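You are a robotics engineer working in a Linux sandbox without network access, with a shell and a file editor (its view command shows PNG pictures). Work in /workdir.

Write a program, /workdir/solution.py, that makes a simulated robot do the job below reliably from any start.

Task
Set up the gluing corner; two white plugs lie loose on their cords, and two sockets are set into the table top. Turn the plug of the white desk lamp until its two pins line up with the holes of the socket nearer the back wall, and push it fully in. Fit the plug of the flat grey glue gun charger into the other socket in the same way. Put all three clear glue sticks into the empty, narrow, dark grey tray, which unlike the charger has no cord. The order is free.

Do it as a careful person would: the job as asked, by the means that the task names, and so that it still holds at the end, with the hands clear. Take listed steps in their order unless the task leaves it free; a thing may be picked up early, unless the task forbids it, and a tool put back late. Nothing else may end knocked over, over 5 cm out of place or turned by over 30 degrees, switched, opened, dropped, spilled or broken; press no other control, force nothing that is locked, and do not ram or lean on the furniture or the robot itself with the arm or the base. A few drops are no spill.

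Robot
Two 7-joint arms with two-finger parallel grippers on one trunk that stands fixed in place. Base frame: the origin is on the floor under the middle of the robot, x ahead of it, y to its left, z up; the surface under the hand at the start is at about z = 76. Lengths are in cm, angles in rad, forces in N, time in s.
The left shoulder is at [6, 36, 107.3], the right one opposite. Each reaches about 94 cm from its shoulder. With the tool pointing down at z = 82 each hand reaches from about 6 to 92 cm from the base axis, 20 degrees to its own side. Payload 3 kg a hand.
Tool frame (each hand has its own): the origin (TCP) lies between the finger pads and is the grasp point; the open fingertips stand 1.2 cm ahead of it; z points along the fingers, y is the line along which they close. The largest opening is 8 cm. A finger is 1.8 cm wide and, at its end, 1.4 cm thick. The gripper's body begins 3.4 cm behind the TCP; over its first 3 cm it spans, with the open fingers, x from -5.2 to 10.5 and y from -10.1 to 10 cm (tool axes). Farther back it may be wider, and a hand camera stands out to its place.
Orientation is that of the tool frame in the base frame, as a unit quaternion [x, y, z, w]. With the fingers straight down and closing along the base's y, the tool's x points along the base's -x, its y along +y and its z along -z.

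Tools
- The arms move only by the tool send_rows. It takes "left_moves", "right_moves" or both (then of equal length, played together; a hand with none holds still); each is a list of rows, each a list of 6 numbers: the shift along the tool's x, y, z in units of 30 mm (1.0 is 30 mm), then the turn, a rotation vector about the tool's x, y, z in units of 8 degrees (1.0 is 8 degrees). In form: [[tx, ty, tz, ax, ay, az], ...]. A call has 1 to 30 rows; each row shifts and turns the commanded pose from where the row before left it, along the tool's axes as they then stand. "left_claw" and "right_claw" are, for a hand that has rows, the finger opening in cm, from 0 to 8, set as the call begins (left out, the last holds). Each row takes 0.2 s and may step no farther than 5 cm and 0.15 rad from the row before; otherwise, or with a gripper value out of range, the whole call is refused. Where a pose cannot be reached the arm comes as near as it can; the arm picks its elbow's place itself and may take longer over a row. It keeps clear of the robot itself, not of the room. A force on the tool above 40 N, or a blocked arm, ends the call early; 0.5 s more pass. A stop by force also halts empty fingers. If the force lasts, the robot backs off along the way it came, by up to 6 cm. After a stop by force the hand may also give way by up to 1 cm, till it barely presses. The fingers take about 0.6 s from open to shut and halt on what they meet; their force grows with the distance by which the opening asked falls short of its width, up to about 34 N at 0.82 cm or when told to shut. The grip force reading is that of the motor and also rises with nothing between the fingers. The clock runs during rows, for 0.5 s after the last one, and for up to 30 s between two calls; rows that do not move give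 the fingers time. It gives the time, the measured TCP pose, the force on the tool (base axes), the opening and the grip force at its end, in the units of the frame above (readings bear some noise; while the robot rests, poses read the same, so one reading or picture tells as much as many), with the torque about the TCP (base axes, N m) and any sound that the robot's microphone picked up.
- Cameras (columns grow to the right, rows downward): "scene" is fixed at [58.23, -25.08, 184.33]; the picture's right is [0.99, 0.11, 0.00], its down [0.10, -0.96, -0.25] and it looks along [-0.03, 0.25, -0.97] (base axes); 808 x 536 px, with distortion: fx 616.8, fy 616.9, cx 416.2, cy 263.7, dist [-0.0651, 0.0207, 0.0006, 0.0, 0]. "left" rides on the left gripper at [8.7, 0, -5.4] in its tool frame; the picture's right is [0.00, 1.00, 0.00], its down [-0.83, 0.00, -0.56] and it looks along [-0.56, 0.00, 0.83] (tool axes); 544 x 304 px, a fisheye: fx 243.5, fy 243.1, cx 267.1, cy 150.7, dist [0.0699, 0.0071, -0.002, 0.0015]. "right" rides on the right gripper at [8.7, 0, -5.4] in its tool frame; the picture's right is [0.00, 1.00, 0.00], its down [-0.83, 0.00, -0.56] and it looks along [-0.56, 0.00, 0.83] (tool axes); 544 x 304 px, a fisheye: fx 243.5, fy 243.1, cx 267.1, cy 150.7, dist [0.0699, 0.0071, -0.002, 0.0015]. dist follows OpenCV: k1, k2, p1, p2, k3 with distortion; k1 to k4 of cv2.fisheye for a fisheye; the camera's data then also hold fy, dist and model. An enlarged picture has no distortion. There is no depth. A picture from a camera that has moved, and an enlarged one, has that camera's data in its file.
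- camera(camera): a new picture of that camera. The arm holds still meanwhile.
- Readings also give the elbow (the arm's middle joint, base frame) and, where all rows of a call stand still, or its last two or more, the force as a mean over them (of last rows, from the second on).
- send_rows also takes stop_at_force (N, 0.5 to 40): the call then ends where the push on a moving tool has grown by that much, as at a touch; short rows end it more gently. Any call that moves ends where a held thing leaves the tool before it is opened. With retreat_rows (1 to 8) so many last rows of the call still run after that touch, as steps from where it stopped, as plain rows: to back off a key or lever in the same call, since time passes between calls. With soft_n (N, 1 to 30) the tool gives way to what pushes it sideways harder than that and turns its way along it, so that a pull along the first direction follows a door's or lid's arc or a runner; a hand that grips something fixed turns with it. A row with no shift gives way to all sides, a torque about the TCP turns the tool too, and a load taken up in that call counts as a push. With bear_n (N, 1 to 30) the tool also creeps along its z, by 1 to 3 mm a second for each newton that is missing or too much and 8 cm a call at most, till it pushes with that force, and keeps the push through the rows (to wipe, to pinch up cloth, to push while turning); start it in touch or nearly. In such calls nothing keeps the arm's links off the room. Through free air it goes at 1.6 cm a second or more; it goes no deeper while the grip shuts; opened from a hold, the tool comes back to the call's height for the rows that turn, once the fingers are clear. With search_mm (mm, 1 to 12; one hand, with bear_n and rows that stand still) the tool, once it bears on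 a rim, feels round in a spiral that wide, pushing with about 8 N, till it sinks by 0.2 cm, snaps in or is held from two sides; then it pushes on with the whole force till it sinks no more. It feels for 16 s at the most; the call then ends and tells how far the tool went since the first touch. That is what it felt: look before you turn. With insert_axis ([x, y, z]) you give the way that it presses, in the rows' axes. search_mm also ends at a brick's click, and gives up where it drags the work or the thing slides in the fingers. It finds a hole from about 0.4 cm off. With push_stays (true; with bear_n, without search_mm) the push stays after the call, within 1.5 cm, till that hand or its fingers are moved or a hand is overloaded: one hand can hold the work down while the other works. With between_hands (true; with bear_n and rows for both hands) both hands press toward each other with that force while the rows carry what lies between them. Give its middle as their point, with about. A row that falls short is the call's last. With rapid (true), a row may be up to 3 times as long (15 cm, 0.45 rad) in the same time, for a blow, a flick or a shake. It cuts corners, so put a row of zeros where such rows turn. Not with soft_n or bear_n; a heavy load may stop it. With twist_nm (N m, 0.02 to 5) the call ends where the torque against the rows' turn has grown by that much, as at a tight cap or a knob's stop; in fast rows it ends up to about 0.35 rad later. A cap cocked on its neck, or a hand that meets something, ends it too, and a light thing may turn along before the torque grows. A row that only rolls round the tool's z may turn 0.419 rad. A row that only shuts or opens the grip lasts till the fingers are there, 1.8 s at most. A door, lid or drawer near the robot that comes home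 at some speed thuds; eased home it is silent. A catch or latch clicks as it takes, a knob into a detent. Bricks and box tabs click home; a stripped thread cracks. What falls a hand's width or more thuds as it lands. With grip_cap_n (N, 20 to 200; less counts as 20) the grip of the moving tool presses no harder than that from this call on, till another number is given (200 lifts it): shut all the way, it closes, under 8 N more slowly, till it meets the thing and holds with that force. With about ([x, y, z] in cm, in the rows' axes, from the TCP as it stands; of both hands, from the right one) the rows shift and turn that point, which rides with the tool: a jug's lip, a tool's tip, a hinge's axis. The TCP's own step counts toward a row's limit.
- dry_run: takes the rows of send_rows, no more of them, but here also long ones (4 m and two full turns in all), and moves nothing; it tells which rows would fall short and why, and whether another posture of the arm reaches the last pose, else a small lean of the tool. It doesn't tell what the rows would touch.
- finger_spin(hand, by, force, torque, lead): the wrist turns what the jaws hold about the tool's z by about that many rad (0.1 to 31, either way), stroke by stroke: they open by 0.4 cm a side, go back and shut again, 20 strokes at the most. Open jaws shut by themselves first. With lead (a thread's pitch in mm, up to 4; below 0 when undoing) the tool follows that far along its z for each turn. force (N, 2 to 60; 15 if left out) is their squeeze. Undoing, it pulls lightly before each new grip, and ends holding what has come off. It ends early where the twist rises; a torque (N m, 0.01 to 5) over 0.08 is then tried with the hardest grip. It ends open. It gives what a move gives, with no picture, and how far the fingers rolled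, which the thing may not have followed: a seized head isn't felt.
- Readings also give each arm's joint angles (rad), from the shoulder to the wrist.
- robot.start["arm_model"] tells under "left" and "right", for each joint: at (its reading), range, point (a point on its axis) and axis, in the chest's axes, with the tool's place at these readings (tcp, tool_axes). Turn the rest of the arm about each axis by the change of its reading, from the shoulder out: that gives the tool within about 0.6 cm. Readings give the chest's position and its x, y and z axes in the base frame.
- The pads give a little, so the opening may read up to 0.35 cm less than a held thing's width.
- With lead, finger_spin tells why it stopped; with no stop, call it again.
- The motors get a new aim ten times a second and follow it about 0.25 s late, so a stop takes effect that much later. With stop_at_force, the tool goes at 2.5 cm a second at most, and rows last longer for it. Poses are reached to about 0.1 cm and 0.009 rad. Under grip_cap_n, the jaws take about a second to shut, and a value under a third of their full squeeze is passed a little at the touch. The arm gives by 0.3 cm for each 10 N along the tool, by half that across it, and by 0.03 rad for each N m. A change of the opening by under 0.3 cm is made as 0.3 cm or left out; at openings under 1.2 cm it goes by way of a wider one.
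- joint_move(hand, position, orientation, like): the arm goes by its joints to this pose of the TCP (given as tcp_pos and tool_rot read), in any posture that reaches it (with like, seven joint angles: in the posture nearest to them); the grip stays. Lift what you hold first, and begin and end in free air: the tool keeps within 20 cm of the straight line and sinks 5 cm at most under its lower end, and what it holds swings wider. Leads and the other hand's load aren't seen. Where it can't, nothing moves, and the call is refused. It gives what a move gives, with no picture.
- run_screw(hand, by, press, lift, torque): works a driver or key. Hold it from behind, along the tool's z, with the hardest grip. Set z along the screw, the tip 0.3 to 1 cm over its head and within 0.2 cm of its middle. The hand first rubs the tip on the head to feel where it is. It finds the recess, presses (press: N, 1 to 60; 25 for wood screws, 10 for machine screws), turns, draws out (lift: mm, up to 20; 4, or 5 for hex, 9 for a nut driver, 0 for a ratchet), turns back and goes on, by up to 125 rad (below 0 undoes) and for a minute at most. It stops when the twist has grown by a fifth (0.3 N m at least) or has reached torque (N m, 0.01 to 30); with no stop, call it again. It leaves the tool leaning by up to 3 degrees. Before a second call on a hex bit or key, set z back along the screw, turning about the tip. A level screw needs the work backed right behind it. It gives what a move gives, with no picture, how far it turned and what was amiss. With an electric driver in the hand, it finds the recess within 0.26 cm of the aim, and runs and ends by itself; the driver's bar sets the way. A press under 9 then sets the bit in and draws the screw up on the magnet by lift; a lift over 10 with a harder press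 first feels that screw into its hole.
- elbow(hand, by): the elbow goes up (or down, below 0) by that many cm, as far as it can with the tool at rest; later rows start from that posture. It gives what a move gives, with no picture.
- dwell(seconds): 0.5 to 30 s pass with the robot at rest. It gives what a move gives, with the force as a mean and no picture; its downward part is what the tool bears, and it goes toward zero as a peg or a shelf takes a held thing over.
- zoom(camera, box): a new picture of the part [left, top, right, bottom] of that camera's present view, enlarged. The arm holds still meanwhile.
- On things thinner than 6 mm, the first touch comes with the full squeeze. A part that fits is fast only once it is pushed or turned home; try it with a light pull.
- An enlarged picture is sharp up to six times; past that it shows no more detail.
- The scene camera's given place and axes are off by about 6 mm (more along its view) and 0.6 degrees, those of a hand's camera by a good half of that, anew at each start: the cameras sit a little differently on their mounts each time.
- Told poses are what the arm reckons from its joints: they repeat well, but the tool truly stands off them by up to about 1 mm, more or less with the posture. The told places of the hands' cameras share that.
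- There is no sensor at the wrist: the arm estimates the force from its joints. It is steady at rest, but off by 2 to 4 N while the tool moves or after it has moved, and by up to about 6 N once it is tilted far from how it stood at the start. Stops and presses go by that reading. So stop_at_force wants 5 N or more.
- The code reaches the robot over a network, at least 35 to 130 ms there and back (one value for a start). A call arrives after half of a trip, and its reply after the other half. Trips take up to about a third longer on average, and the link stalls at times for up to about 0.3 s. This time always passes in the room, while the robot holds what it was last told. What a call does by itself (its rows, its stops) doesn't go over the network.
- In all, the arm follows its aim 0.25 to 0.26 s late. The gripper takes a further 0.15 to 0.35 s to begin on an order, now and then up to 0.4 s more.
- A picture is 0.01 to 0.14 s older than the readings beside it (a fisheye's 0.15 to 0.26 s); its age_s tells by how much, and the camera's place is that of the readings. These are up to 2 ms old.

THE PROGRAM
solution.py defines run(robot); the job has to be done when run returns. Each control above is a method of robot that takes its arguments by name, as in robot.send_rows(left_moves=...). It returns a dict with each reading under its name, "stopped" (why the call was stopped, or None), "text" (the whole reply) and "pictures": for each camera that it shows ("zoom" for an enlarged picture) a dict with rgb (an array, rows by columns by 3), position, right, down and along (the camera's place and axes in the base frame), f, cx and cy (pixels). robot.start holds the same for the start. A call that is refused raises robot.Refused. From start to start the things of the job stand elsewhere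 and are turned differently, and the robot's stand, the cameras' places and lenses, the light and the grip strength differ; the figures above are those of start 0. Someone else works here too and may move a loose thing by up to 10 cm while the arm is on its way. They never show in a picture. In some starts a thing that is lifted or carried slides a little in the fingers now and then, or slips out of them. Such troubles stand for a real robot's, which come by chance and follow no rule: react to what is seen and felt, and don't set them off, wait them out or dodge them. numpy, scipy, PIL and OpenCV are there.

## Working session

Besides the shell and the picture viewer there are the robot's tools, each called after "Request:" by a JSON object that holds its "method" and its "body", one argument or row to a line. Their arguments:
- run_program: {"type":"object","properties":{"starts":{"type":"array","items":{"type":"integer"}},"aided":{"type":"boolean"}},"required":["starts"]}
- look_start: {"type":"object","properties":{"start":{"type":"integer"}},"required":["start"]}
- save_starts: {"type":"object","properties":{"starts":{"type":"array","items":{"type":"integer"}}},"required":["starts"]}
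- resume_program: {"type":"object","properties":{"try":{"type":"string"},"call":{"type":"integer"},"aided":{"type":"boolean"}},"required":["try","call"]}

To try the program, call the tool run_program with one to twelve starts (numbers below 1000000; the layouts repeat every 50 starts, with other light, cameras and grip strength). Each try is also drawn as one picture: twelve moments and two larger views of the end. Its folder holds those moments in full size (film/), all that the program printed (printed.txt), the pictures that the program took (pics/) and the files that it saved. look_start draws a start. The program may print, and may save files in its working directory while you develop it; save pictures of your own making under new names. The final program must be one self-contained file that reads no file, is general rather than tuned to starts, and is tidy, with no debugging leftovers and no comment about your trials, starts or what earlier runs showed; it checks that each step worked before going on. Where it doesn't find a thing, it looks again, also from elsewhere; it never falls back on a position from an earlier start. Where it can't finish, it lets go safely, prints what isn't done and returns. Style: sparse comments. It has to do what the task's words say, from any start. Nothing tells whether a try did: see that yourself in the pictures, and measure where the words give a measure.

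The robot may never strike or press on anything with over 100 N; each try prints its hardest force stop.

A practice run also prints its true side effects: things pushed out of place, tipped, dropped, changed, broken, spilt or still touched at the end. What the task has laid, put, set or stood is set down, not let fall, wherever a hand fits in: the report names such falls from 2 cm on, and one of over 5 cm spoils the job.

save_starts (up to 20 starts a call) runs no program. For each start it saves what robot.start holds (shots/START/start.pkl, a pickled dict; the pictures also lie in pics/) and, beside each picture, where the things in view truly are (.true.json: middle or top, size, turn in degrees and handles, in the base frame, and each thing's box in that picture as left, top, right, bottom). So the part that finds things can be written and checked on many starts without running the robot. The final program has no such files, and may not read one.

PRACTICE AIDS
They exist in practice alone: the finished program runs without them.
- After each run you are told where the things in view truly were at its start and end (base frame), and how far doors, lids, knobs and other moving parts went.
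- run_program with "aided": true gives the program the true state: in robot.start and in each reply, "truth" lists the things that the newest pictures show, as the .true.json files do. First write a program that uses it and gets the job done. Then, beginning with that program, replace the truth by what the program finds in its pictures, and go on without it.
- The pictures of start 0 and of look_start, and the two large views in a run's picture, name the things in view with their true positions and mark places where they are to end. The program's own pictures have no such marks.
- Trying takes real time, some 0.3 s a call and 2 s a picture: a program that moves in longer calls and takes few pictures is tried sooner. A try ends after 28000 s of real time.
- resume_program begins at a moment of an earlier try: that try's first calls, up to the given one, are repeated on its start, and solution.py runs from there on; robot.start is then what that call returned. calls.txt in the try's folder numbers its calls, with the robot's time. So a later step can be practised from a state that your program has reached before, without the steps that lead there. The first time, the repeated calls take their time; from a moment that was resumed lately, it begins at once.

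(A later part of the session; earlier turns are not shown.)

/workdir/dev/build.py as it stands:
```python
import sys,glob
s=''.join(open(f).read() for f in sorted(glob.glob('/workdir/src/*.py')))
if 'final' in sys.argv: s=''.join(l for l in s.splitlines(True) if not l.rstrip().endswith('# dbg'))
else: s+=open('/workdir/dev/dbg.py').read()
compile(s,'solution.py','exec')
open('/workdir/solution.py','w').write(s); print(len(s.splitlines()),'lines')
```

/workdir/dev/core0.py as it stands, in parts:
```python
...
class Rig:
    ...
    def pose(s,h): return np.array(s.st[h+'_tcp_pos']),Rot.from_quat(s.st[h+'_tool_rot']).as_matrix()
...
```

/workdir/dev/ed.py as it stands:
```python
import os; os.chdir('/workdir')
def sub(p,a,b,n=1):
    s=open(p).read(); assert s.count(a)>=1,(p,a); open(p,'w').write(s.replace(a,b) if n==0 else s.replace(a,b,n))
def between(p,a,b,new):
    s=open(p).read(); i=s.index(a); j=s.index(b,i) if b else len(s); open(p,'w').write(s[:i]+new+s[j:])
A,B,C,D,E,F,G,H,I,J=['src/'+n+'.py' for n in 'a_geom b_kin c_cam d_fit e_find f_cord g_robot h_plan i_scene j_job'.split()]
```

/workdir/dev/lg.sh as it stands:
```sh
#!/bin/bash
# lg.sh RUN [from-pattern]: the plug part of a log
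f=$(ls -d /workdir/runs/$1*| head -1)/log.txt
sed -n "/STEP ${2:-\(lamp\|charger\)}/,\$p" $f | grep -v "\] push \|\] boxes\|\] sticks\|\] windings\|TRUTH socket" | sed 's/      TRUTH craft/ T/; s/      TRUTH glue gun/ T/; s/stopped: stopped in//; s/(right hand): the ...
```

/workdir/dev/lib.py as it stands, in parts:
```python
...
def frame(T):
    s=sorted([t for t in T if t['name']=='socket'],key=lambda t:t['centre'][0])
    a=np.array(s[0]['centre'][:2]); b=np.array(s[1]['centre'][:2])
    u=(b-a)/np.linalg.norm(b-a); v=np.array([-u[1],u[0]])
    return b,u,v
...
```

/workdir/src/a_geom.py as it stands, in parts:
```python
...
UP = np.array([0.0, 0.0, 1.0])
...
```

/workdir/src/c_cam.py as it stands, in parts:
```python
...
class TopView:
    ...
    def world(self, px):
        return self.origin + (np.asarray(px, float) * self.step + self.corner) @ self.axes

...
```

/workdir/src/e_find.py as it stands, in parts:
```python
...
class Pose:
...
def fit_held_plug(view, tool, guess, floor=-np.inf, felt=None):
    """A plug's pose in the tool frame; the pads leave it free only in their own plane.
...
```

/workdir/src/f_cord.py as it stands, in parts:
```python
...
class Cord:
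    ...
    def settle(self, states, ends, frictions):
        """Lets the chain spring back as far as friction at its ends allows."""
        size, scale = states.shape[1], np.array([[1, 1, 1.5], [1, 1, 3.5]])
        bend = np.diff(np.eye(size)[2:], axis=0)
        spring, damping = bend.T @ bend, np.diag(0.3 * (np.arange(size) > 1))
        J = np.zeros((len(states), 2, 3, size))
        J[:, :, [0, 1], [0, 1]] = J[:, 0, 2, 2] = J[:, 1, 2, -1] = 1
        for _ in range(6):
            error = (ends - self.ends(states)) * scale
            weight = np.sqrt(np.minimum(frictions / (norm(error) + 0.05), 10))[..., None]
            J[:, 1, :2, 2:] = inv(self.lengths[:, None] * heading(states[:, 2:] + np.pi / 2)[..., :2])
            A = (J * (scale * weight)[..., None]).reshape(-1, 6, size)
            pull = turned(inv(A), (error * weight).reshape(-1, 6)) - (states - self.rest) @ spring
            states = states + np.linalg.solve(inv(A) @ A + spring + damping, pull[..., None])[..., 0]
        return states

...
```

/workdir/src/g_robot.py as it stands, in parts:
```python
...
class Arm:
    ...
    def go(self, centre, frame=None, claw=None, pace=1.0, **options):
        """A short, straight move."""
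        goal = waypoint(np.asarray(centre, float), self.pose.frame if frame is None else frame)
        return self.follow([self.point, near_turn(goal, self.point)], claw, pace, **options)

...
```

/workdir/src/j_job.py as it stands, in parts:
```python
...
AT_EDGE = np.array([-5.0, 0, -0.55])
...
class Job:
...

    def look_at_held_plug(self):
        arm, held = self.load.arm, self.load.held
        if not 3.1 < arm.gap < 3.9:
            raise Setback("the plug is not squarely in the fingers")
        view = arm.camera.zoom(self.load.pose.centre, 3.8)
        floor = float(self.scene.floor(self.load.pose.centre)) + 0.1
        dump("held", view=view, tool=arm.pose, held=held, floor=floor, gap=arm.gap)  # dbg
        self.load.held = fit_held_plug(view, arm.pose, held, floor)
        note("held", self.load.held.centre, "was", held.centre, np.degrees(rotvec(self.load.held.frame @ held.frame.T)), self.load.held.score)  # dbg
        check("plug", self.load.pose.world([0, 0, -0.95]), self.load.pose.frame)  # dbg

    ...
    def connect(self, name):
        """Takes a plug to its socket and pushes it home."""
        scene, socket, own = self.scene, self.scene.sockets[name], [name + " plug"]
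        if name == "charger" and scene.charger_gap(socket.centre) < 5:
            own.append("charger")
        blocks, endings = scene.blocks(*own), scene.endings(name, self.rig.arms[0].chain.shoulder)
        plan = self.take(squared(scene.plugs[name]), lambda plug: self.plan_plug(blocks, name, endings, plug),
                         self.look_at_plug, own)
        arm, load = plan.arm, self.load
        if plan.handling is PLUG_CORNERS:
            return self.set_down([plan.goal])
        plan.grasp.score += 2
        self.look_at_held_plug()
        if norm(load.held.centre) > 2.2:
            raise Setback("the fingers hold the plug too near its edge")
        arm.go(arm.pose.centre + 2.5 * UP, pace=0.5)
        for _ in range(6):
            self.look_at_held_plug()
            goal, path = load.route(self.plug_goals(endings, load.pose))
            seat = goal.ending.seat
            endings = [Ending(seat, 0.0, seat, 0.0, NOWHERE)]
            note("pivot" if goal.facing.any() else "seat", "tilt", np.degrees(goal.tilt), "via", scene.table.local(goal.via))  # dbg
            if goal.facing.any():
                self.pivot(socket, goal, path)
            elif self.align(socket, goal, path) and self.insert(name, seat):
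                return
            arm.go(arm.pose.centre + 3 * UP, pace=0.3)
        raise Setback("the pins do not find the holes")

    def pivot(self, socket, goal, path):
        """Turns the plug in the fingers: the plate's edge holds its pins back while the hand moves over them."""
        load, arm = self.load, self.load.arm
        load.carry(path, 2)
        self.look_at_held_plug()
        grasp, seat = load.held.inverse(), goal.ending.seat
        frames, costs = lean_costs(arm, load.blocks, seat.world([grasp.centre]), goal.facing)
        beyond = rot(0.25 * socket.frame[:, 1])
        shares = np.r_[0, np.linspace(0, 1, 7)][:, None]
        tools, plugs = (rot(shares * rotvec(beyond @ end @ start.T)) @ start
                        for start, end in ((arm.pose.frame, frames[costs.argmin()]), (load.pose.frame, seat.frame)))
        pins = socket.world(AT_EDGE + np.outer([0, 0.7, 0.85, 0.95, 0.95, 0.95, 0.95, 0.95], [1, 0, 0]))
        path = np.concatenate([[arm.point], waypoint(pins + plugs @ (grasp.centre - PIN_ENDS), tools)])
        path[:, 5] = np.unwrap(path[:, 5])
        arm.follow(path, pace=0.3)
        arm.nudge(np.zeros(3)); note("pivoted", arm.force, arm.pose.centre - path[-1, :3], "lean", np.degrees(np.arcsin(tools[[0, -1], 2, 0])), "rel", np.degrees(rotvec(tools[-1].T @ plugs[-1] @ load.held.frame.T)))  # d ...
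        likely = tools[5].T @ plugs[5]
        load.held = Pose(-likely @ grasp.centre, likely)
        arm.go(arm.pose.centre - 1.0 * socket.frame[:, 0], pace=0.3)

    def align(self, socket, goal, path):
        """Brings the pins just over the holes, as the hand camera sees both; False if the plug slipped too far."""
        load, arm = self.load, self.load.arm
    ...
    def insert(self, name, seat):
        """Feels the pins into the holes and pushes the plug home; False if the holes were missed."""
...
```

```bash
cd /workdir && python3 - <<'E'
import sys; sys.path.insert(0,'dev')
from ed import *
sub(J,"def look_at_held_plug(self):","def look_at_held_plug(self, felt=None):")
sub(J,"floor=floor, gap=arm.gap)","floor=floor, gap=arm.gap, felt=felt)")
sub(J,"fit_held_plug(view, arm.pose, held, floor)","fit_held_plug(view, arm.pose, held, floor, felt)")
sub(J,"""        for _ in range(6):
            self.look_at_held_plug()
            goal, path""","""        self.look_at_held_plug()
        for _ in range(6):
            goal, path""")
sub(J,"""                return
            arm.go(arm.pose.centre + 3 * UP, pace=0.3)
        raise""","""                return
            else:
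                arm.go(arm.pose.centre + 3 * UP, pace=0.3)
                self.look_at_held_plug()
        raise""")
sub(J,"likely = tools[5].T @ plugs[5]","likely = tools[-1].T @ plugs[-1]")
sub(J,"""        arm.go(arm.pose.centre - 1.0 * socket.frame[:, 0], pace=0.3)
""","""        arm.go(arm.pose.centre - 1.0 * socket.frame[:, 0], pace=0.3)
        arm.go(arm.pose.centre + 3 * UP, pace=0.3)
        self.look_at_held_plug(Pose(socket.world(AT_EDGE - [0.1, 0, 0]), socket.frame))
""")
E
python3 dev/build.py; dev/lg.sh 021_start338 | head -120
```

```text
2384 lines
[66 86s] STEP lamp
[66 86s] endings 3.41 ((14 4.95 4.95 [-10.92 11.27]) (-346 25.72 25.72 [-10.92 11.27]) (-166 37.55 37.55 [-10.92 11.27]) (194 3.41 3.41 [-10.92 11.27]
[66 86s] plan right 12.53 grasp [0.00 0.60 0.55] 45.00 skew 22.00 goal [0.26 -0.00 1.19] turn 14.22
[66 86s] travel right [86.71 -6.15 86.68] 0.62
[68 107s] plug seen [-0.15 -0.03 0.22] 0.50 15.31
[68 107s]  T lamp plug err [-0.18 0.33 0.30] z 78.10 yaw err 0.72 tilt 15.31 true 2
[68 107s] plan right 20.88 grasp [0.00 1.10 0.42] 45.00 skew 22.00 goal [0.00 0.00 1.20] turn 13.68
[72 114s] held [1.05 0.10 1.82] was [0.59 -0.19 1.16] [-1.22 6.55 2.25] 0.41
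[72 114s]  T lamp plug err [-0.19 0.10 -0.07] z 78.10 yaw err 0.19 tilt 8.53 true 2
[74 115s] held [1.15 0.09 1.77] was [1.05 0.10 1.82] [-1.01 6.36 0.15] 0.48
[74 115s]  T lamp plug err [-0.10 -0.01 0.01] z 80.60 yaw err -0.38 tilt 2.41 true 2
[74 115s] carry cost 1.54 0.51 turn -5.23
[74 115s] seat tilt 0.00 via [nan nan nan]
[76 120s] socket seen [-0.19 0.06 0.00] 0.03 0.89
[77 120s] held [-0.55 -0.01 1.35] was [1.15 0.09 1.77] [0.76 -6.74 -3.05] 0.22
[77 120s]  T lamp plug err [1.14 -1.31 0.52] z 81.50 yaw err 6.71 tilt 6.28 true 76
[79 122s] held [-1.96 0.02 0.94] was [-0.55 -0.01 1.35] [-1.79 -27.05 1.51] 0.27
[79 122s]  T lamp plug err [0.87 -0.85 -1.25] z 81.70 yaw err 0.76 tilt 30.52 true 120
[81 124s] held [-1.55 0.01 0.84] was [-1.96 0.02 0.94] [2.52 -20.34 0.39] 0.29
[81 124s]  T lamp plug err [0.94 -0.88 -0.76] z 84.20 yaw err 2.35 tilt 50.69 true 120
[81 124s] SETBACK the thing cannot be carried there in this grasp
[83 128s]     row 4  changed by as much as was asked; the commanded pose now l
[93 136s] lamps (((-3.00 25.00 -0.90) 179 0.86) ((-28.20 -16.60 11.10) 44 0.38))
[94 136s] plugs (((-12.00 1.00) 1.06 -5.80 -1.20 17.00 18.00) ((-7.00 -2.00) 0.75 -9.30 -8.40 19.50 19.00) ((-3.00 -6.00) 0.61 -21.00 -48.20 21.50 21.
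[94 136s]  T lamp plug err [0.10 -0.04 -0.30] z 78.40 yaw err 165.64 tilt 50.13 true 103
[94 136s]  T charger plug err [-0.03 0.05 0.05] z 78.10 yaw err -0.18 tilt 15.77 true 15
[97 136s] STEP charger
[97 136s] endings 0.72 ((-40 0.72 0.72 [-15.74 0.26]) (320 43.04 43.04 [-15.74 0.26]) (140 4.01 4.01 [-15.74 0.26]) (-220 23.39 23.02 [-30.76 6.50]))
[97 136s] plan right 5.49 grasp [0.00 0.60 0.55] -10.00 skew -22.00 goal [-19.50 0.00 1.20] turn -40.42
[97 136s] travel right [80.60 -29.98 86.76] 0.37
[99 155s] plug seen [0.06 -0.10 0.07] 0.61 15.11
[99 155s]  T charger plug err [0.04 -0.08 0.12] z 78.10 yaw err 0.26 tilt 15.11 true 15
[99 155s] plan right 5.43 grasp [0.00 0.60 0.55] -10.00 skew -22.00 goal [-19.50 0.00 1.20] turn -40.86
[103 161s] held [-0.94 0.01 0.84] was [-0.50 -0.07 0.62] [0.51 -0.07 -1.33] 0.43
[103 161s]  T charger plug err [0.15 -0.03 -0.13] z 78.10 yaw err -0.38 tilt 15.03 true 17
[105 163s] held [-0.90 -0.02 0.80] was [-0.94 0.01 0.84] [-0.97 1.78 0.70] 0.39
[105 163s]  T charger plug err [0.01 -0.05 -0.11] z 80.50 yaw err -1.15 tilt 16.92 true 17
[105 163s] carry cost 0.00 0.21 turn -19.51
[105 163s] seat tilt 0.00 via [nan nan nan]
[106 166s]     row 7 (right hand): the held thing left the tool; the commanded pose is now the measured one
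[106 166s] SETBACK the thing slipped or was held back
[116 172s] lamps (((-3.00 25.00 -0.90) 179 0.86) ((-18.60 -20.80 11.10) -147 0.40))
[117 172s] plugs (((-12.00 -2.00) 0.92 -4.10 0.60 18.00 16.00) ((-17.00 0.00) 0.80 -5.90 -4.00 20.50 18.00) ((-22.00 2.00) 0.62 -20.70 -20.70 25.00 24
[117 172s]  T lamp plug err [-2.21 4.37 0.96] z 78.30 yaw err -41.36 tilt 28.45 true 37
[117 172s]  T charger plug err [2.30 -4.90 -0.97] z 79.20 yaw err 37.29 tilt 4.91 true 31
[120 172s] STEP lamp
[120 172s] endings 1.11 ((-16 1.11 1.11 [-8.29 0.21]) (344 40.26 39.74 [-11.26 6.50]) (164 6.47 6.47 [-8.29 0.21]) (-196 38.87 32.91 [-21.65 12.50]))
[120 172s] plan right 2.14 grasp [0.00 0.60 0.55] 25.00 skew 0.00 goal [0.00 0.00 1.20] turn -16.24
[120 172s] travel right [76.88 -27.20 87.74] 0.56
[122 194s] plug seen [0.02 -0.06 0.10] 0.41 15.43
[122 194s]  T charger plug err [-0.16 -0.39 0.08] z 79.20 yaw err 7.63 tilt 15.43 true 31
[122 194s] plan right 3.27 grasp [0.00 0.60 0.55] 25.00 skew 0.00 goal [0.00 0.00 1.20] turn -23.24
[125 201s] SETBACK the plug is not squarely in the fingers
[136 211s] lamps (((-3.00 25.00 -0.90) 179 0.86) ((-29.20 -20.20 11.10) -138 0.42))
[136 211s] plugs (((-12.00 -2.00) 0.92 -4.10 0.40 18.00 16.00) ((-17.00 0.00) 0.80 -3.20 -4.30 20.50 18.00) ((-22.00 2.00) 0.62 -20.70 -20.70 25.00 24
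[136 211s]  T lamp plug err [-2.09 4.39 0.96] z 78.30 yaw err -41.79 tilt 28.74 true 37
[136 211s]  T charger plug err [2.32 -5.03 -0.89] z 79.20 yaw err 36.82 tilt 11.87 true 31
[139 211s] STEP lamp
[139 211s] endings 1.10 ((-16 1.10 1.10 [-8.29 0.22]) (344 40.35 39.83 [-11.26 6.50]) (164 6.50 6.50 [-8.29 0.22]) (-196 38.81 32.00 [-21.65 12.50]))
[139 211s] plan right 2.43 grasp [0.00 0.60 0.55] 32.00 skew 0.00 goal [0.00 0.00 1.20] turn -15.82
[139 211s] travel right [76.89 -27.19 87.75] 0.74
[141 232s] plug seen [0.03 -0.19 0.30] 0.38 17.61
[141 232s]  T charger plug err [-0.08 -0.34 0.29] z 79.20 yaw err 4.40 tilt 17.61 true 31
[141 232s] plan right 2.36 grasp [0.00 0.60 0.55] 32.00 skew 0.00 goal [0.00 0.00 1.20] turn -20.00
[144 239s] SETBACK the plug is not squarely in the fingers
[160 258s] lamps (((-3.00 25.00 -0.90) 179 0.86) ((-29.00 -19.20 11.10) -57 0.41))
[161 258s] plugs (((-12.00 -2.00) 0.93 -4.40 0.40 18.00 16.00) ((-17.00 0.00) 0.80 -3.30 -4.20 20.50 18.50) ((-22.00 2.00) 0.58 -21.80 -21.80 25.00 23
[161 258s]  T lamp plug err [-2.15 4.49 1.03] z 78.30 yaw err -42.70 tilt 28.42 true 38
[161 258s]  T charger plug err [2.41 -4.87 -1.07] z 79.20 yaw err 39.46 tilt 11.67 true 31
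[164 258s] STEP lamp
[164 258s] endings 1.10 ((-16 1.10 1.10 [-8.28 0.23]) (344 40.53 40.01 [-11.26 6.50]) (164 6.46 6.46 [-8.28 0.23]) (-196 38.85 31.99 [-21.65 12.50]))
[164 258s] plan right 3.56 grasp [0.00 0.00 0.70] 32.00 skew -11.00 goal [0.00 0.00 1.20] turn -15.90
[164 258s] travel right [77.49 -27.41 87.81] 0.60
[166 280s] plug seen [-0.07 -0.16 -0.33] 0.48 15.18
[166 280s]  T charger plug err [-0.30 -0.45 -0.28] z 79.20 yaw err 8.30 tilt 15.18 true 31
[166 280s] plan right 3.27 grasp [0.00 1.10 0.42] 25.00 skew 0.00 goal [0.00 0.00 1.20] turn -22.90
[169 287s] SETBACK the plug is not squarely in the fingers
[180 297s] lamps (((-3.00 25.00 -0.90) 179 0.86) ((-29.00 -19.20 11.10) -57 0.41))
[181 297s] plugs (((-12.00 -2.00) 0.94 -3.60 1.00 18.50 16.00) ((-17.00 0.00) 0.80 -3.50 -4.40 20.00 18.00) ((-22.00 2.00) 0.60 -21.40 -21.40 23.50 23
[181 297s]  T lamp plug err [-2.18 4.42 0.99] z 78.30 yaw err -42.38 tilt 30.01 true 39
[181 297s]  T charger plug err [2.52 -4.96 -1.05] z 79.20 yaw err 38.79 tilt 12.39 true 32
[184 297s] STEP charger
[184 297s] endings 0.52 ((-54 0.52 0.52 [-15.74 -0.87]) (306 41.43 41.43 [-15.74 -0.87]) (126 3.97 3.97 [-15.74 -0.87]) (-234 26.22 25.73 [-26.00 11.2
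[184 297s] plan right 18.47 grasp [-0.00 -1.50 0.32] 18.00 skew -22.00 goal [-19.50 0.00 1.20] turn 125.61
[184 297s] travel right [80.98 -31.35 86.70] 0.55
[186 315s] plug seen [0.14 -0.01 0.23] 0.47 37.52
[186 315s]  T lamp plug err [0.14 0.02 0.25] z 78.30 yaw err -0.13 tilt 37.52 true 39
[186 315s] plan right 17.50 grasp [0.00 0.60 0.55] 0.00 skew 22.00 goal [-19.50 0.00 1.20] turn -58.47
[186 315s] travel right [79.25 -32.20 86.74] 0.16
[188 319s] plug seen [-0.12 0.06 -0.43] 0.42 40.97
[188 319s]  T lamp plug err [0.02 0.13 -0.14] z 78.30 yaw err 0.93 tilt 40.97 true 39
[188 319s] plan right 16.32 grasp [0.00 0.00 0.40] 20.00 skew 0.00 goal [-11.32 4.28 1.98] turn -60.00
[188 319s] travel right [79.69 -31.90 86.21] 0.22
[190 326s] plug seen [-0.10 0.03 0.03] 0.38 13.48
[190 326s]  T lamp plug err [0.19 -0.29 -0.31] z 78.30 yaw err -8.82 tilt 13.48 true 39
[190 326s] plan right 14.78 grasp [-0.00 -1.50 0.32] 18.00 skew -22.00 goal [-19.50 0.00 1.20] turn 130.22
[190 326s] travel right [80.94 -31.40 86.51] 0.13
[192 331s] plug seen [0.20 -0.10 0.12] 0.45 37.20
[192 331s]  T lamp plug err [0.11 -0.00 -0.03] z 78.30 yaw err -1.43 tilt 37.20 true 39
[192 331s] SETBACK the thing keeps moving
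[200 336s] lamps (((-3.00 25.00 -0.90) 179 0.86) ((-44.40 -40.60 11.10) -109 0.38))
[200 336s] plugs (((-12.00 -2.00) 0.94 -4.10 1.10 18.00 16.00) ((-17.00 0.00) 0.80 -3.10 -4.10 20.00 18.50) ((-22.00 2.00) 0.59 -21.60 -21.60 25.00 23
[200 336s]  T lamp plug err [-2.18 4.41 1.01] z 78.30 yaw err -42.45 tilt 28.75 true 39
[200 336s]  T charger plug err [2.53 -4.96 -1.06] z 79.20 yaw err 38.66 tilt 12.36 true 32
[202 336s] STEP lamp
[202 336s] endings 1.10 ((-16 1.10 1.10 [-8.26 0.19]) (344 40.01 39.43 [-11.26 6.50]) (164 6.63 6.63 [-8.26 0.19]) (-196 38.93 34.08 [-21.65 12.50]))
[202 336s] plan right 3.62 grasp [0.00 0.00 0.70] 32.00 skew -11.00 goal [0.00 0.00 1.20] turn -16.15
[202 336s] travel right [77.49 -27.50 87.78] 0.65
[204 358s] plug seen [-0.12 -0.05 -0.26] 0.48 17.14
[204 358s]  T charger plug err [-0.29 -0.42 -0.23] z 79.20 yaw err 8.32 tilt 17.14 true 32
[204 358s] plan right 3.87 grasp [0.00 0.60 0.55] 18.00 skew 0.00 goal [-0.26 0.00 1.19] turn -23.93
[204 358s] travel right [76.88 -27.18 87.58] 0.11
[206 361s] plug seen [0.03 0.03 0.11] 0.45 31.45
[206 361s]  T charger plug err [-0.02 0.04 -0.02] z 79.20 yaw err 0.32 tilt 31.45 true 32
[206 361s] plan right 3.15 grasp [0.00 0.00 0.70] 32.00 skew -11.00 goal [0.00 0.00 1.20] turn -15.92
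[206 361s] travel right [77.37 -27.55 87.62] 0.14
[208 365s] plug seen [-0.02 -0.02 -0.13] 0.50 16.45
[208 365s]  T charger plug err [-0.25 -0.36 -0.25] z 79.20 yaw err 7.54 tilt 16.45 true 32
[208 365s] plan right 3.67 grasp [0.00 0.60 0.55] 18.00 skew 0.00 goal [-0.26 0.00 1.19] turn -23.14
[208 365s] travel right [76.89 -27.16 87.56] 0.14
```

View /workdir/runs/021_start338/film.png

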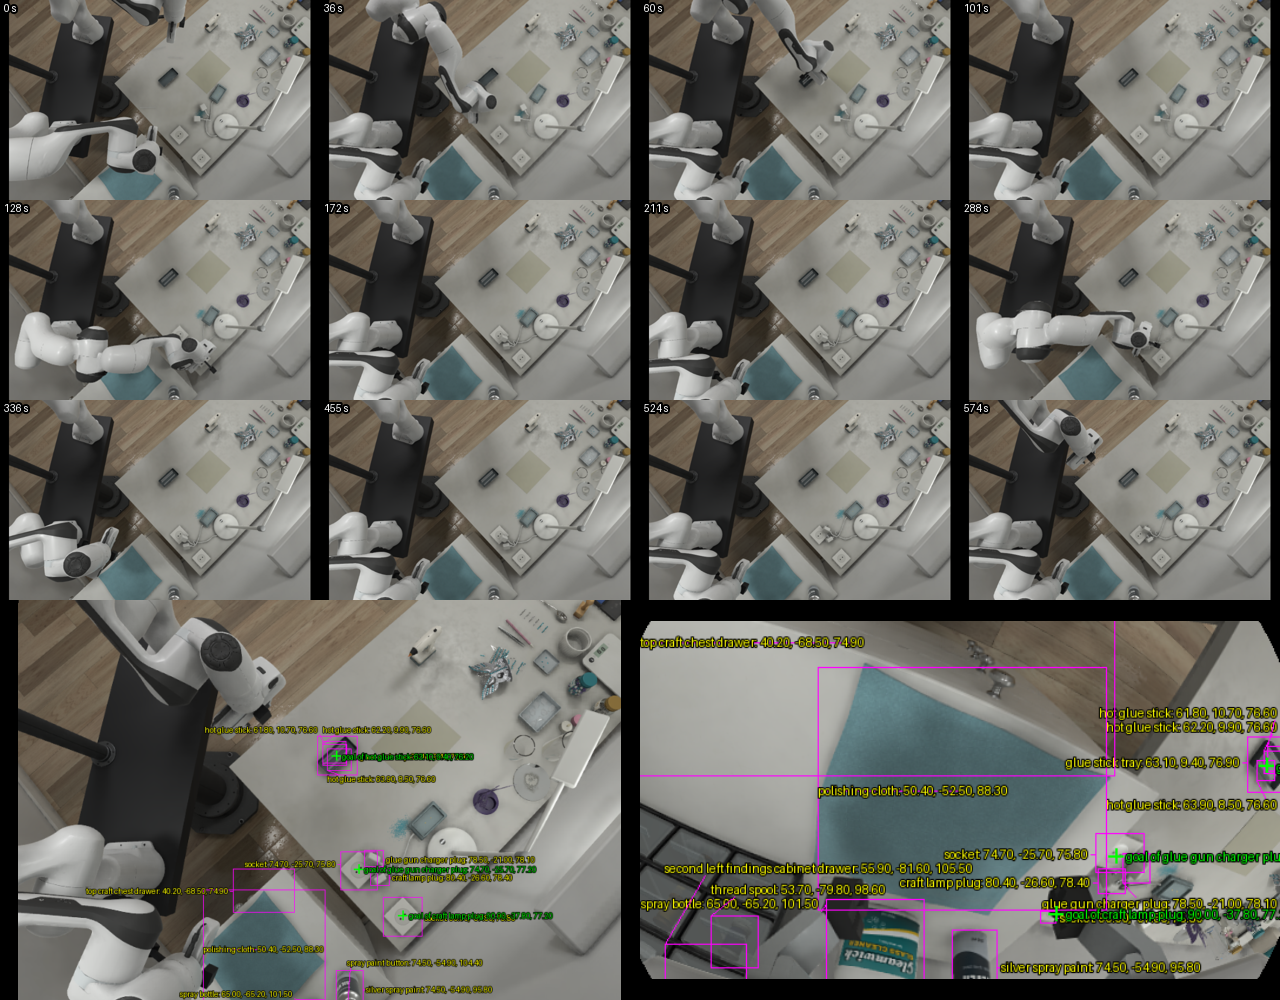

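```bash
cd /workdir && dev/lg.sh 021_start341 | grep -v "lamps" | head -70; cat runs/021_start341/printed.txt
```

```text
[46 58s] STEP lamp
[46 58s] endings 0.40 ((176 27.25 17.50 [-6.50 11.26]) (-184 9.59 9.59 [-3.93 2.10]) (-4 0.40 0.40 [-3.93 2.10]) (356 21.55 21.55 [-3.93 2.10]))
[46 58s] plan right 0.61 grasp [0.00 0.00 0.70] -10.00 skew 0.00 goal [0.00 0.00 1.20] turn -3.73
[46 58s] travel right [79.47 -37.94 86.78] 0.38
[48 77s] plug seen [-0.02 -0.06 0.10] 0.48 9.70
[48 77s]  T lamp plug err [0.09 0.06 0.16] z 78.10 yaw err 0.80 tilt 9.70 true 11
[48 77s] plan right 0.23 grasp [0.00 0.00 0.70] -10.00 skew 0.00 goal [0.00 0.00 1.20] turn -4.04
[52 83s] held [0.17 -0.01 0.82] was [0.06 0.03 0.69] [0.03 0.02 -0.29] 0.39
[52 83s]  T lamp plug err [-0.09 0.04 0.00] z 78.10 yaw err 1.07 tilt 9.62 true 11
[54 85s] held [0.14 -0.00 0.86] was [0.17 -0.01 0.82] [0.34 -0.64 0.17] 0.40
[54 85s]  T lamp plug err [-0.03 -0.03 -0.08] z 80.70 yaw err 0.79 tilt 10.26 true 11
[54 85s] carry cost 0.00 0.14 turn -4.14
[54 85s] seat tilt 0.00 via [nan nan nan]
[56 87s] socket seen [-0.22 -0.06 0.00] -1.04 0.45
[57 87s] held [0.16 -0.08 0.88] was [0.14 -0.00 0.86] [0.39 0.40 0.32] 0.35
[57 87s]  T lamp plug err [-0.04 -0.06 -0.06] z 82.20 yaw err 0.35 tilt 0.43 true 1
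[59 89s] held [0.18 -0.04 0.88] was [0.16 -0.08 0.88] [-0.48 1.50 -0.33] 0.34
[59 89s]  T lamp plug err [-0.01 -0.05 -0.10] z 80.70 yaw err 0.21 tilt 1.45 true 1
[64 95s] touch 0.74 [-3.90 1.45 7.68]
[70 104s]    text: heard: snap
[72 107s] eased 78.95 [9.56 -0.51 1.95]
[73 107s] held [0.19 -0.03 0.86] was [0.18 -0.04 0.88] [-0.18 -0.79 0.98] 0.44
[73 107s]  T lamp plug err [-0.04 -0.04 -0.08] z 77.20 yaw err -0.12 tilt 0.76 true 1
[73 107s] end 1.93 [9.56 -0.51 1.95] True
[84 114s] plugs (((-0.00 -0.00) 1.00 8.40 -92.60 21.50 19.50) ((-55.00 -5.00) 0.97 -159.90 0.30 20.50 18.00) ((0.00 23.00) 0.59 -21.40 -185.20 7.00 7.
[84 114s]  T lamp plug err [-0.08 -0.02 -0.05] z 77.20 yaw err 0.76 tilt 0.00 true 1
[84 114s]  T charger plug err [-0.44 0.22 -0.02] z 78.10 yaw err -0.02 tilt 14.45 true 11
[85 114s] STEP charger
[85 114s] endings 8.56 ((-88 8.56 8.56 [-37.02 -2.73]) (272 18.13 16.63 [-30.76 6.50]) (92 18.79 18.79 [-37.02 -2.73]) (-268 40.05 35.12 [-32.00 21.65
[85 114s] plan right 0.53 grasp [0.00 0.00 0.70] 0.00 skew 0.00 goal [-19.50 0.00 1.20] turn -88.22
[85 114s] travel right [37.04 -16.57 86.67] 0.20
[87 134s] plug seen [0.49 -0.21 -0.02] 0.45 8.68
[87 134s]  T charger plug err [0.13 0.07 -0.07] z 78.10 yaw err -0.50 tilt 8.68 true 11
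[87 134s] plan right 0.37 grasp [0.00 0.00 0.70] 0.00 skew 0.00 goal [-19.50 0.00 1.20] turn -87.73
[91 142s] held [0.04 -0.01 0.65] was [-0.05 0.04 0.71] [-0.05 2.23 -0.15] 0.49
[91 142s]  T charger plug err [-0.02 0.05 0.01] z 78.10 yaw err 0.64 tilt 10.88 true 10
[93 144s] held [0.00 0.00 0.66] was [0.04 -0.01 0.65] [-0.66 -0.48 -0.02] 0.55
[93 144s]  T charger plug err [0.08 0.02 -0.05] z 80.70 yaw err 0.46 tilt 10.58 true 10
[93 144s] carry cost 0.00 0.25 turn -87.80
[93 144s] seat tilt 0.00 via [nan nan nan]
[95 149s] socket seen [-0.04 -0.07 0.00] -0.44 0.66
[96 149s] held [0.05 -0.02 0.63] was [0.00 0.00 0.66] [0.76 -0.27 -0.85] 0.43
[96 149s]  T charger plug err [-0.01 -0.11 -0.03] z 82.20 yaw err 0.53 tilt 0.50 true 0
[98 152s] held [0.01 -0.01 0.63] was [0.05 -0.02 0.63] [-0.33 0.11 -0.19] 0.48
[98 152s]  T charger plug err [-0.01 -0.06 -0.03] z 80.60 yaw err 1.00 tilt 0.32 true 0
[103 158s] touch 0.71 [-4.17 0.47 7.20]
[110 168s] eased 79.28 [7.90 1.92 6.24]
[111 168s] held [0.07 -0.00 0.62] was [0.01 -0.01 0.63] [0.25 0.58 0.45] 0.30
[111 168s]  T charger plug err [-0.10 -0.04 0.01] z 77.70 yaw err 0.66 tilt 0.15 true 1
[111 168s] end 1.34 [7.90 1.92 6.24] False
[113 172s] press lean 0.00
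[113 172s] travel right [67.79 -34.17 84.50] 0.01
[117 179s]     row 9  changed by as much as was asked; the commanded pose now l
[117 179s] press touch [0.01 0.03 0.63] [-0.44 -0.90 3.78]
[123 188s] eased 81.11 [1.40 -0.27 4.81]
[123 188s] pressed [-0.14 -0.05 0.61] False
[126 190s] press seen [-0.03 0.08 0.66] 0.48
[126 190s]  T charger plug err [-0.04 -0.09 0.01] z 77.80 yaw err 0.27 tilt 0.00 true 1
[126 190s] SETBACK the plug does not go fully in
[135 193s] plugs (((-0.00 -0.00) 1.00 8.50 -92.60 21.00 19.50) ((-20.00 0.00) 0.88 -14.40 -43.80 6.00 16.00) ((-3.00 6.00) 0.60 -18.90 -141.00 21.00 1
[135 193s]  T lamp plug err [-0.08 -0.02 -0.05] z 77.20 yaw err 0.76 tilt 0.00 true 1
[137 193s] STEP sticks
[137 193s] plan left 1.42 grasp [0.00 0.00 1.27] 30.00 skew 0.00 goal [-49.81 18.27 0.55] turn 45.85
[137 193s] travel left [58.82 24.30 84.62] 0.30
[139 214s]       TRUTH hot glue stick err [-0.05 -0.04 0.05] z 76.30 yaw err 0.14 tilt 0.00 true 0
[139 214s] plan left 1.12 grasp [0.00 0.00 1.27] 30.00 skew 0.00 goal [-49.81 18.27 0.55] turn 45.85
[142 220s] carry cost 0.06 0.22 turn 45.85
[144 223s] tray [0.43 -0.54 0.00] 0.76 0.54
[144 223s]       TRUTH glue stick tray err [0.05 -0.01 0.10] z 76.90 yaw err -0.43 tilt 0.00 true 0
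[144 223s]       TRUTH hot glue stick err [0.01 -0.02 0.06] z 80.90 yaw err -0.12 tilt 0.19 true 0
Setback (sticks): the fingers came down on something
Setback (charger): the plug does not go fully in
Not done: the charger's plug is not in its socket
```

View /workdir/runs/021_start341/film.png

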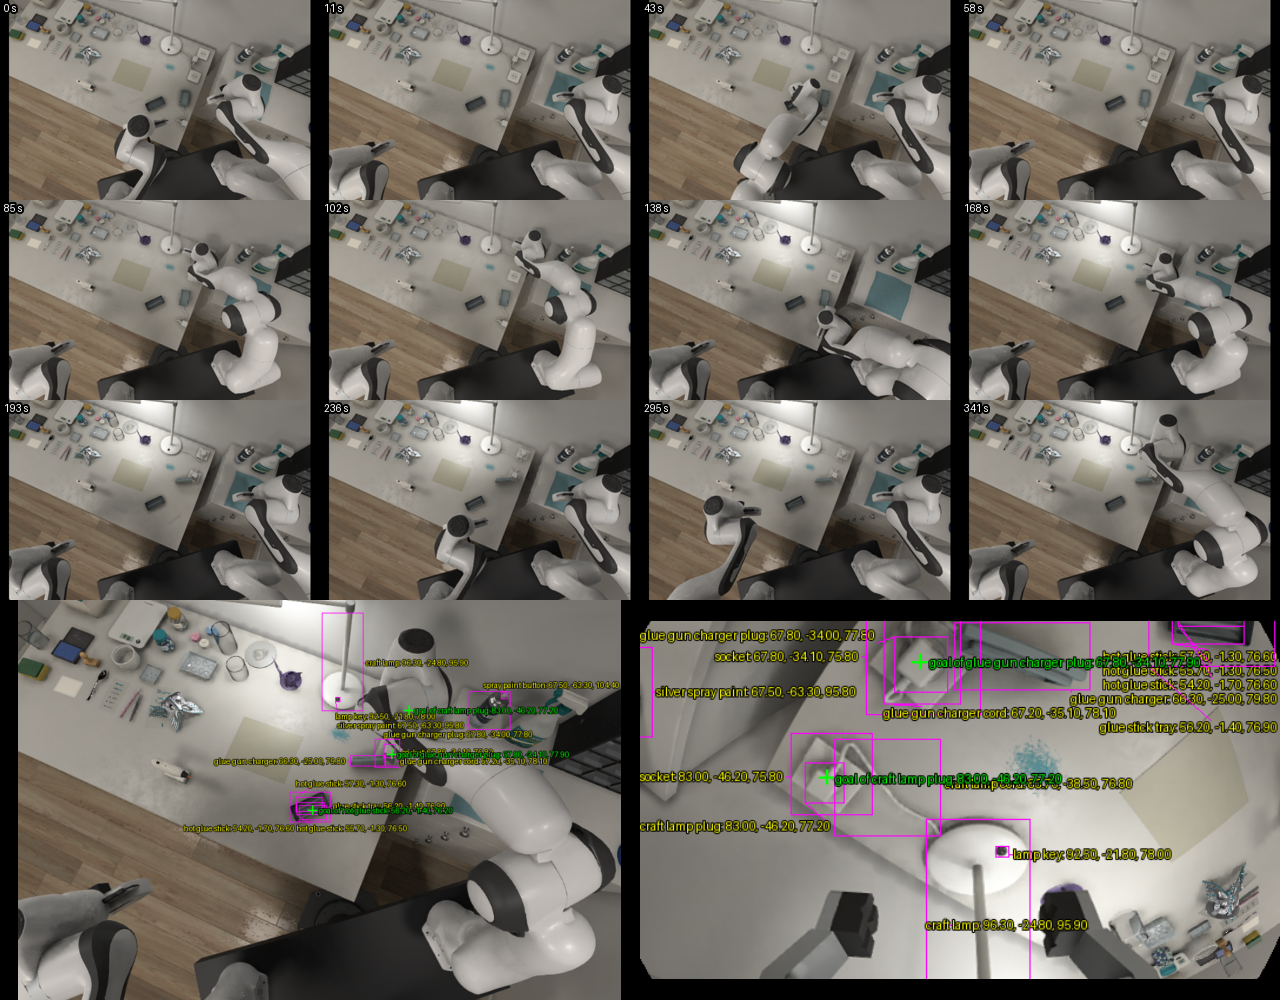

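```bash
cd /workdir && cat src/f_cord.py; cat dev/data.py dev/t_lay.py dev/t_end.py dev/t_plan.py
```

```text
# ---------------------------------------------------------------- cords

CORD_LENGTH = {"lamp": 21.5, "charger": 19.5}
CORD_STEP = 0.5
CORD_TURNS = 32
OUTLET = {"lamp": np.array([0.5, 8.0, 0.6]), "charger": np.array([5.9, 0, -0.4])}


def cord_maps(top):
    """For each direction, how much each place looks like a light cord running that way."""
    reach = int(0.9 / top.step)
    y, x = np.mgrid[-reach:reach + 1, -reach:reach + 1] * top.step
    maps = []
    for angle in np.arange(CORD_TURNS // 2) * 2 * np.pi / CORD_TURNS:
        along, across = x * np.cos(angle) + y * np.sin(angle), y * np.cos(angle) - x * np.sin(angle)
        bands = [np.exp(-0.5 * ((across - at) / width) ** 2 - 0.5 * (along / 0.25) ** 2)
                 for at, width in ((0, 0.12), (-0.42, 0.08), (0.42, 0.08))]
        middle, left, right = (cv2.filter2D(top.grey, -1, band / band.sum()) for band in bands)
        maps.append(np.minimum(middle - left, middle - right))
    maps = np.array(maps)
    best = maps.max(0)
    return np.tanh(np.maximum(maps, 0) / 0.08) * (np.maximum(maps, 0) / (np.maximum(best, 0) + 0.005)) ** 2


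def trace_cord(top, maps, covered, start, way, length):
    """The likeliest paths of a cord from a point on, step by step; covered places count as neutral."""
    px, turn = top.pixels(start)[None], np.array([bearing(way) - top.angle])
    gain, steps = np.zeros(1), []
    bends = np.array([-0.9, -0.6, -0.4, -0.2, 0, 0.2, 0.4, 0.6, 0.9, np.pi])
    cost = np.minimum(1.2 * bends ** 2 + 0.2 * np.abs(bends), 3.0)
    size = np.array(top.grey.shape[::-1])
    for _ in range(int(length / CORD_STEP)):
        parent = np.repeat(np.arange(len(px)), len(bends))
        turn = (turn[:, None] + bends).ravel()
        px = px[parent] + heading(turn)[:, :2] * CORD_STEP / top.step
        column, row = np.clip(np.rint(px).astype(int), 0, size - 1).T
        k = np.rint(turn / (2 * np.pi) * CORD_TURNS).astype(int) % CORD_TURNS
        look = maps[k % len(maps), row, column]
        look = np.where(covered[row, column], np.maximum(look, 0.35), look)
        gain = (gain[:, None] - cost).ravel() + 2 * (np.minimum(look, 0.6) - 0.6)
        order = np.argsort(-gain)
        cell = (np.rint(px[order] * top.step / 0.25) @ [1, 1000] * CORD_TURNS + k[order]).astype(int)
        keep = order[np.sort(np.unique(cell, return_index=True)[1])[:6000]]
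        px, turn, gain = px[keep], turn[keep], gain[keep]
        steps.append((top.world(px), turn + top.angle, gain, parent[keep]))
    return steps


def cord_to(steps, end, full):
    """The traced path that best ends at a point after about a cord's length, with its score."""
    options = []
    for n, (points, _, gain, _) in enumerate(steps):
        length = (n + 1) * CORD_STEP
        value = gain - 4 * np.maximum(norm((points - end)[:, :2]) - 0.8, 0)
        value -= max(full - 1.5 - length, 0) + 3 * max(length - full, 0)
        options.append((value.max(), n, value.argmax()))
    score, n, k = max(options)
    path = []
    for points, _, _, parent in steps[n::-1]:
        path.append(points[k])
        k = parent[k]
    return score, np.array(path[::-1])


class Cord:
    """A plug, its cord and its device as a level chain whose joints spring back to their present bends.

    A state is the plug's place and the bearings of the links."""

    LINKS, HELD, FRICTION = 11, 30.0, {"plug": 0.01, "lamp": 0.3, "charger": 0.03}

    def __init__(self, name, plug, path, device):
        points = np.concatenate([[plug.world(SLEEVE_END)], path[:-1], [device.world(OUTLET[name])]])[:, :2]
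        along = np.r_[0, np.cumsum(norm(np.diff(points, axis=0)))]
        points = np.stack([np.interp(np.linspace(0, along[-1], self.LINKS + 1), along, x) for x in points.T], 1)
        links = np.diff(np.concatenate([[plug.centre[:2]], points, [device.centre[:2]]]), axis=0)
        self.lengths, self.rest = norm(links), np.r_[plug.centre[:2], np.unwrap(bearing(links))][None]
        self.friction = self.FRICTION[name]
        ends = self.ends(self.rest)
        for growth in [max((CORD_LENGTH[name] - 1.5) / along[-1], 1) ** 0.125] * 8:
            self.lengths[1:-1] *= growth
            self.rest = self.settle(self.rest, ends, [self.HELD] * 2)

    def joints(self, states):
        first = np.insert(states[..., None, :2], 2, TABLE_Z + 0.5, -1)
        return np.cumsum(np.concatenate([first, self.lengths[:, None] * heading(states[..., 2:])], -2), -2)

    def ends(self, states):
        return np.concatenate([self.joints(states)[:, [0, -1], :2], states[:, [2, -1], None]], 2)

    def strain(self, states):
        return norm(np.diff((states - self.rest)[:, 2:])) ** 2

    def settle(self, states, ends, frictions):
        """Lets the chain spring back as far as friction at its ends allows."""
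        size, scale = states.shape[1], np.array([[1, 1, 1.5], [1, 1, 3.5]])
        bend = np.diff(np.eye(size)[2:], axis=0)
        spring, damping = bend.T @ bend, np.diag(0.3 * (np.arange(size) > 1))
        J = np.zeros((len(states), 2, 3, size))
        J[:, :, [0, 1], [0, 1]] = J[:, 0, 2, 2] = J[:, 1, 2, -1] = 1
        for _ in range(6):
            error = (ends - self.ends(states)) * scale
            weight = np.sqrt(np.minimum(frictions / (norm(error) + 0.05), 10))[..., None]
            J[:, 1, :2, 2:] = inv(self.lengths[:, None] * heading(states[:, 2:] + np.pi / 2)[..., :2])
            A = (J * (scale * weight)[..., None]).reshape(-1, 6, size)
            pull = turned(inv(A), (error * weight).reshape(-1, 6)) - (states - self.rest) @ spring
            states = states + np.linalg.solve(inv(A) @ A + spring + damping, pull[..., None])[..., 0]
        return states

    def carry(self, *legs):
        """The states that the chain goes through while the plug is shifted and turned, leg by leg."""
        trail = [np.repeat(self.rest, len(legs[0]), 0)]
        plug = self.ends(trail[0])[:, 0]
        for move in np.repeat(legs, 20, 0) / 20:
            plug = plug + move
            ends = np.stack([plug, self.ends(trail[-1])[:, 1]], 1)
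            trail.append(self.settle(trail[-1], ends, [self.HELD, self.friction]))
        return np.array(trail)

    def release(self, states):
        for _ in range(10):
            states = self.settle(states, self.ends(states), [self.FRICTION["plug"], self.friction])
        return states


import sys,glob,json,os; sys.path.insert(0,'/workdir/dev')
from lib import load,frame
from mont import mont
def src(*names):
    return ''.join(open(f).read() for f in sorted(glob.glob('/workdir/src/*.py')) if not names or os.path.basename(f)[0] in names)
import cv2, numpy as np
def pic(f):
    d=json.load(open(f[:-4]+'.json')); d['rgb']=cv2.imread(f)[...,::-1].copy(); return d
def runpics(run):
    return [(os.path.basename(f)[:-4],pic(f)) for f in sorted(glob.glob(run+'/pics/*.png'))]
def truth(layout):
    d,T=load(layout%50); o,u,v=frame(T)
    g=lambda n:[t for t in T if t['name']==n and 'centre' in t]
    return dict(o=np.r_[o,76],ang=np.arctan2(u[1],u[0]),lamp=g('craft lamp plug')[0],chg=g('glue gun charger plug')[0],charger=(g('glue gun charger') or [None])[0],tray=(g('glue stick tray') or [None])[0],sticks=g('hot glue stick'),start=d)
def u8(x,lo,hi): return np.clip((x-lo)/(hi-lo)*255,0,255).astype(np.uint8)
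from replay import *
ids=eval(sys.argv[1]); cols=int(sys.argv[2]); imgs=[]
for i in ids:
    T=truth(i); v=View(T['start']['pictures']['scene']); tb=Pose(T['o']+[0,0,.9],yawed(T['ang']))
    top=table_view([v],tb,77.5,0.15,(-60,10),(-18,32))
    im=np.clip((top.rgb/np.median(top.rgb)-0.3)*220,0,255).astype(np.uint8)[...,::-1].copy()
    P=lambda p:tuple(int(x) for x in top.pixels(np.array(p,float)))
    cv2.circle(im,P(T['lamp']['centre']),4,(0,0,255),-1); cv2.circle(im,P(T['chg']['centre']),4,(255,0,0),-1)
    imgs.append(label(im[::-1].copy(),i,1.1))
W=1560//cols; sheet(imgs,cols,(W,W*50//70))
from replay import *
class FR:
    def __init__(s,d): s.start=d
def setup(i):
    T=truth(i); J=Job(FR(T['start'])); table=Pose(T['o']+[0,0,.9],yawed(T['ang'])); S=J.scene=Scene(table)
    V=Survey(None,[View(T['start']['pictures']['scene'])])
    P=[Pose(np.r_[T[k]['centre'][:2],79.05],yawed(np.radians(T[k]['yaw'])),0.9) for k in ('lamp','chg')]
    S.plugs=dict(zip(PLUGS,P)); S.plugs_in=lambda v:P
    S.read_lamp(V)
    if 'lamp' not in S.devices and i!=48: S.devices['lamp']=Pose(table.world([-3,25,-.9]),table.frame@yawed(np.pi))
    if T['charger']:
        c=Pose(T['charger']['centre'],yawed(np.radians(T['charger']['yaw']))); S.devices['charger']=c
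    else: S.read_boxes(V)
    if T['tray']: S.tray=Pose(T['tray']['centre'],yawed(np.radians(T['tray']['yaw'])))
    S.read_plugs(V)
    for n,p in zip(PLUGS,P):
        if S.plugs.get(n) is not p: S.plugs[n]=p; S.cords[n]=np.zeros((0,3))
    return J,S,V
def one(i):
    J,S,V=setup(i); top=table_view(V,S.table,77.5,0.15,(-60,10),(-18,32))
    im=np.clip((top.rgb/np.median(top.rgb)-0.3)*220,0,255).astype(np.uint8)[...,::-1].copy()
    P=lambda pts:np.rint(top.pixels(pts)).astype(np.int32); out=[]
    for n,col in zip(PLUGS,((0,0,255),(255,0,0))):
        t=time.time(); En=S.endings(n,J.rig.arms[0].chain.shoulder); C,tr,c=Scene.endings.__globals__['DEBUG']; w,k=np.unravel_index(c.argmin(),c.shape)
        j=C.joints(tr[:,w,k]); cv2.polylines(im,[P(j[-1])],False,col,2); cv2.polylines(im,[P(j[0])],False,(0,200,255),1)
        if n=='charger':
            cv2.polylines(im,[P(j[:,-1])],False,(0,160,0),2); f=Pose(j[-1,-1],yawed(tr[-1,w,k,-1]))
            cv2.polylines(im,[P(f.world(CHARGER_HALF*[[1,1,0],[1,-1,0],[-1,-1,0],[-1,1,0]]))],True,col,1)
        if k: cv2.polylines(im,[P(j[:,0])],False,(255,0,255),1)
        out.append('%s %.1f: '%(n[0],c.min())+' '.join('%d%s=%.0f'%(np.degrees(e.turn),'v'*(e.via is not None),e.cost) for e in sorted(En,key=lambda e:e.cost)[:4]))
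    return label(im[::-1].copy(),i,1.1),'%d '%i+' | '.join(out)+' %.1fs'%(time.time()-t)
if __name__=='__main__':
    from multiprocessing import Pool
    with Pool(2) as p: R=p.map(one,eval(sys.argv[1]))
    print('\n'.join(r[1] for r in R)); cols=int(sys.argv[2]); W=1560//cols; sheet([r[0] for r in R],cols,(W,W*50//70))
from t_end import *
def plan(i):
    J,S,V=setup(i); out=[]; t=time.time(); arm=J.rig.arms[0]
    for n in PLUGS:
        own=[n+' plug']+(['charger'] if n=='charger' and S.charger_gap(S.sockets[n].centre)<5 else [])
        B=S.blocks(*own); P=S.plugs[n]; En=S.endings(n,arm.chain.shoulder)
        pl=J.plan_plug(B,n,En,P)
        out.append('NONE' if not pl else '%.1f p%d o%.1f t%d e%.0f%s'%(pl.cost,np.degrees(np.arcsin(pl.grasp.frame[2,0])),norm(pl.grasp.centre[:2]),np.degrees(pl.goal.turn),pl.goal.ending.cost if pl.goal.ending else -1,(' PIVOT' if pl.goal.facing.any() else '')+(' VIA' if not np.isnan(pl.goal.via[0]) else '')+(' FETCH %s'%S.table.local(pl.goal.centre)[:2].round() if pl.handling is PLUG_CORNERS else '')+(' skew %d'%np.degrees(pl.skew) if pl.skew else '')))
    return '%d %s %.0fs'%(i,' | '.join(out),time.time()-t)
if __name__=='__main__':
  from multiprocessing import Pool
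  with Pool(2) as p:
    for r in p.imap(plan,list(map(int,sys.argv[1:])) or range(50)): print(r,flush=True)
```

```bash
cd /workdir/dev && OMP_NUM_THREADS=1 python3 t_end.py "[41,43,38,45,1,11,32,2,7,6,27,48]" 4
```

```text
41 l 0.4: -3v=0 -183v=11 176v=18 356v=22 | c 17.3: 87v=0 267v=1 -92v=3 -272v=17 0.1s
43 l 0.8: 84v=0 264v=9 -95v=26 -275v=35 | c 5.7: 68v=0 248v=3 -111v=21 -291v=22 0.1s
38 l 3.6: 194v=0 14v=2 -345v=25 -165v=40 | c 5.6: 134v=0 -45v=6 -225v=22 314v=38 0.1s
45 l 1.0: -68v=0 -248v=9 291v=23 111v=35 | c 14.1: 199v=0 19v=1 -160v=2 -340v=18 0.1s
1 l 8.4: 46v=0 -133v=11 226v=15 -313v=52 | c 1.2: 58v=0 238v=4 -121v=11 -121v=12 0.1s
11 l 12.9: 115v=0 -244v=3 -64v=3 295v=36 | c 8.0: 165v=0 165v=8 345v=10 -194v=33 0.1s
32 l 10.0: -23v=0 -203v=2 156v=10 336v=13 | c 6.0: -147v=0 212v=0 -147v=1 -327v=2 0.1s
2 l 14.9: -298v=0 -298v=1 61v=4 -118v=15 | c 1.1: -11v=0 168v=4 -191v=16 -191v=17 0.1s
7 l 1.4: 70v=0 -109v=3 -289v=40 -289v=40 | c 4.9: 48v=0 228v=4 228v=5 48v=7 0.1s
6 l 14.9: 88v=0 268v=7 -91v=17 -271v=23 | c 2.4: 25v=0 205v=6 -334v=17 -154v=33 0.1s
27 l 2.0: 157v=0 -22v=3 337v=32 -202v=45 | c 20.5: 35v=0 -144v=10 -144v=12 215v=16 0.1s
48 l 1.2: 4v=0 -175v=3 184v=5 -355v=11 | c 14.8: 42v=0 -137v=1 222v=6 -317v=55 0.1s
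```

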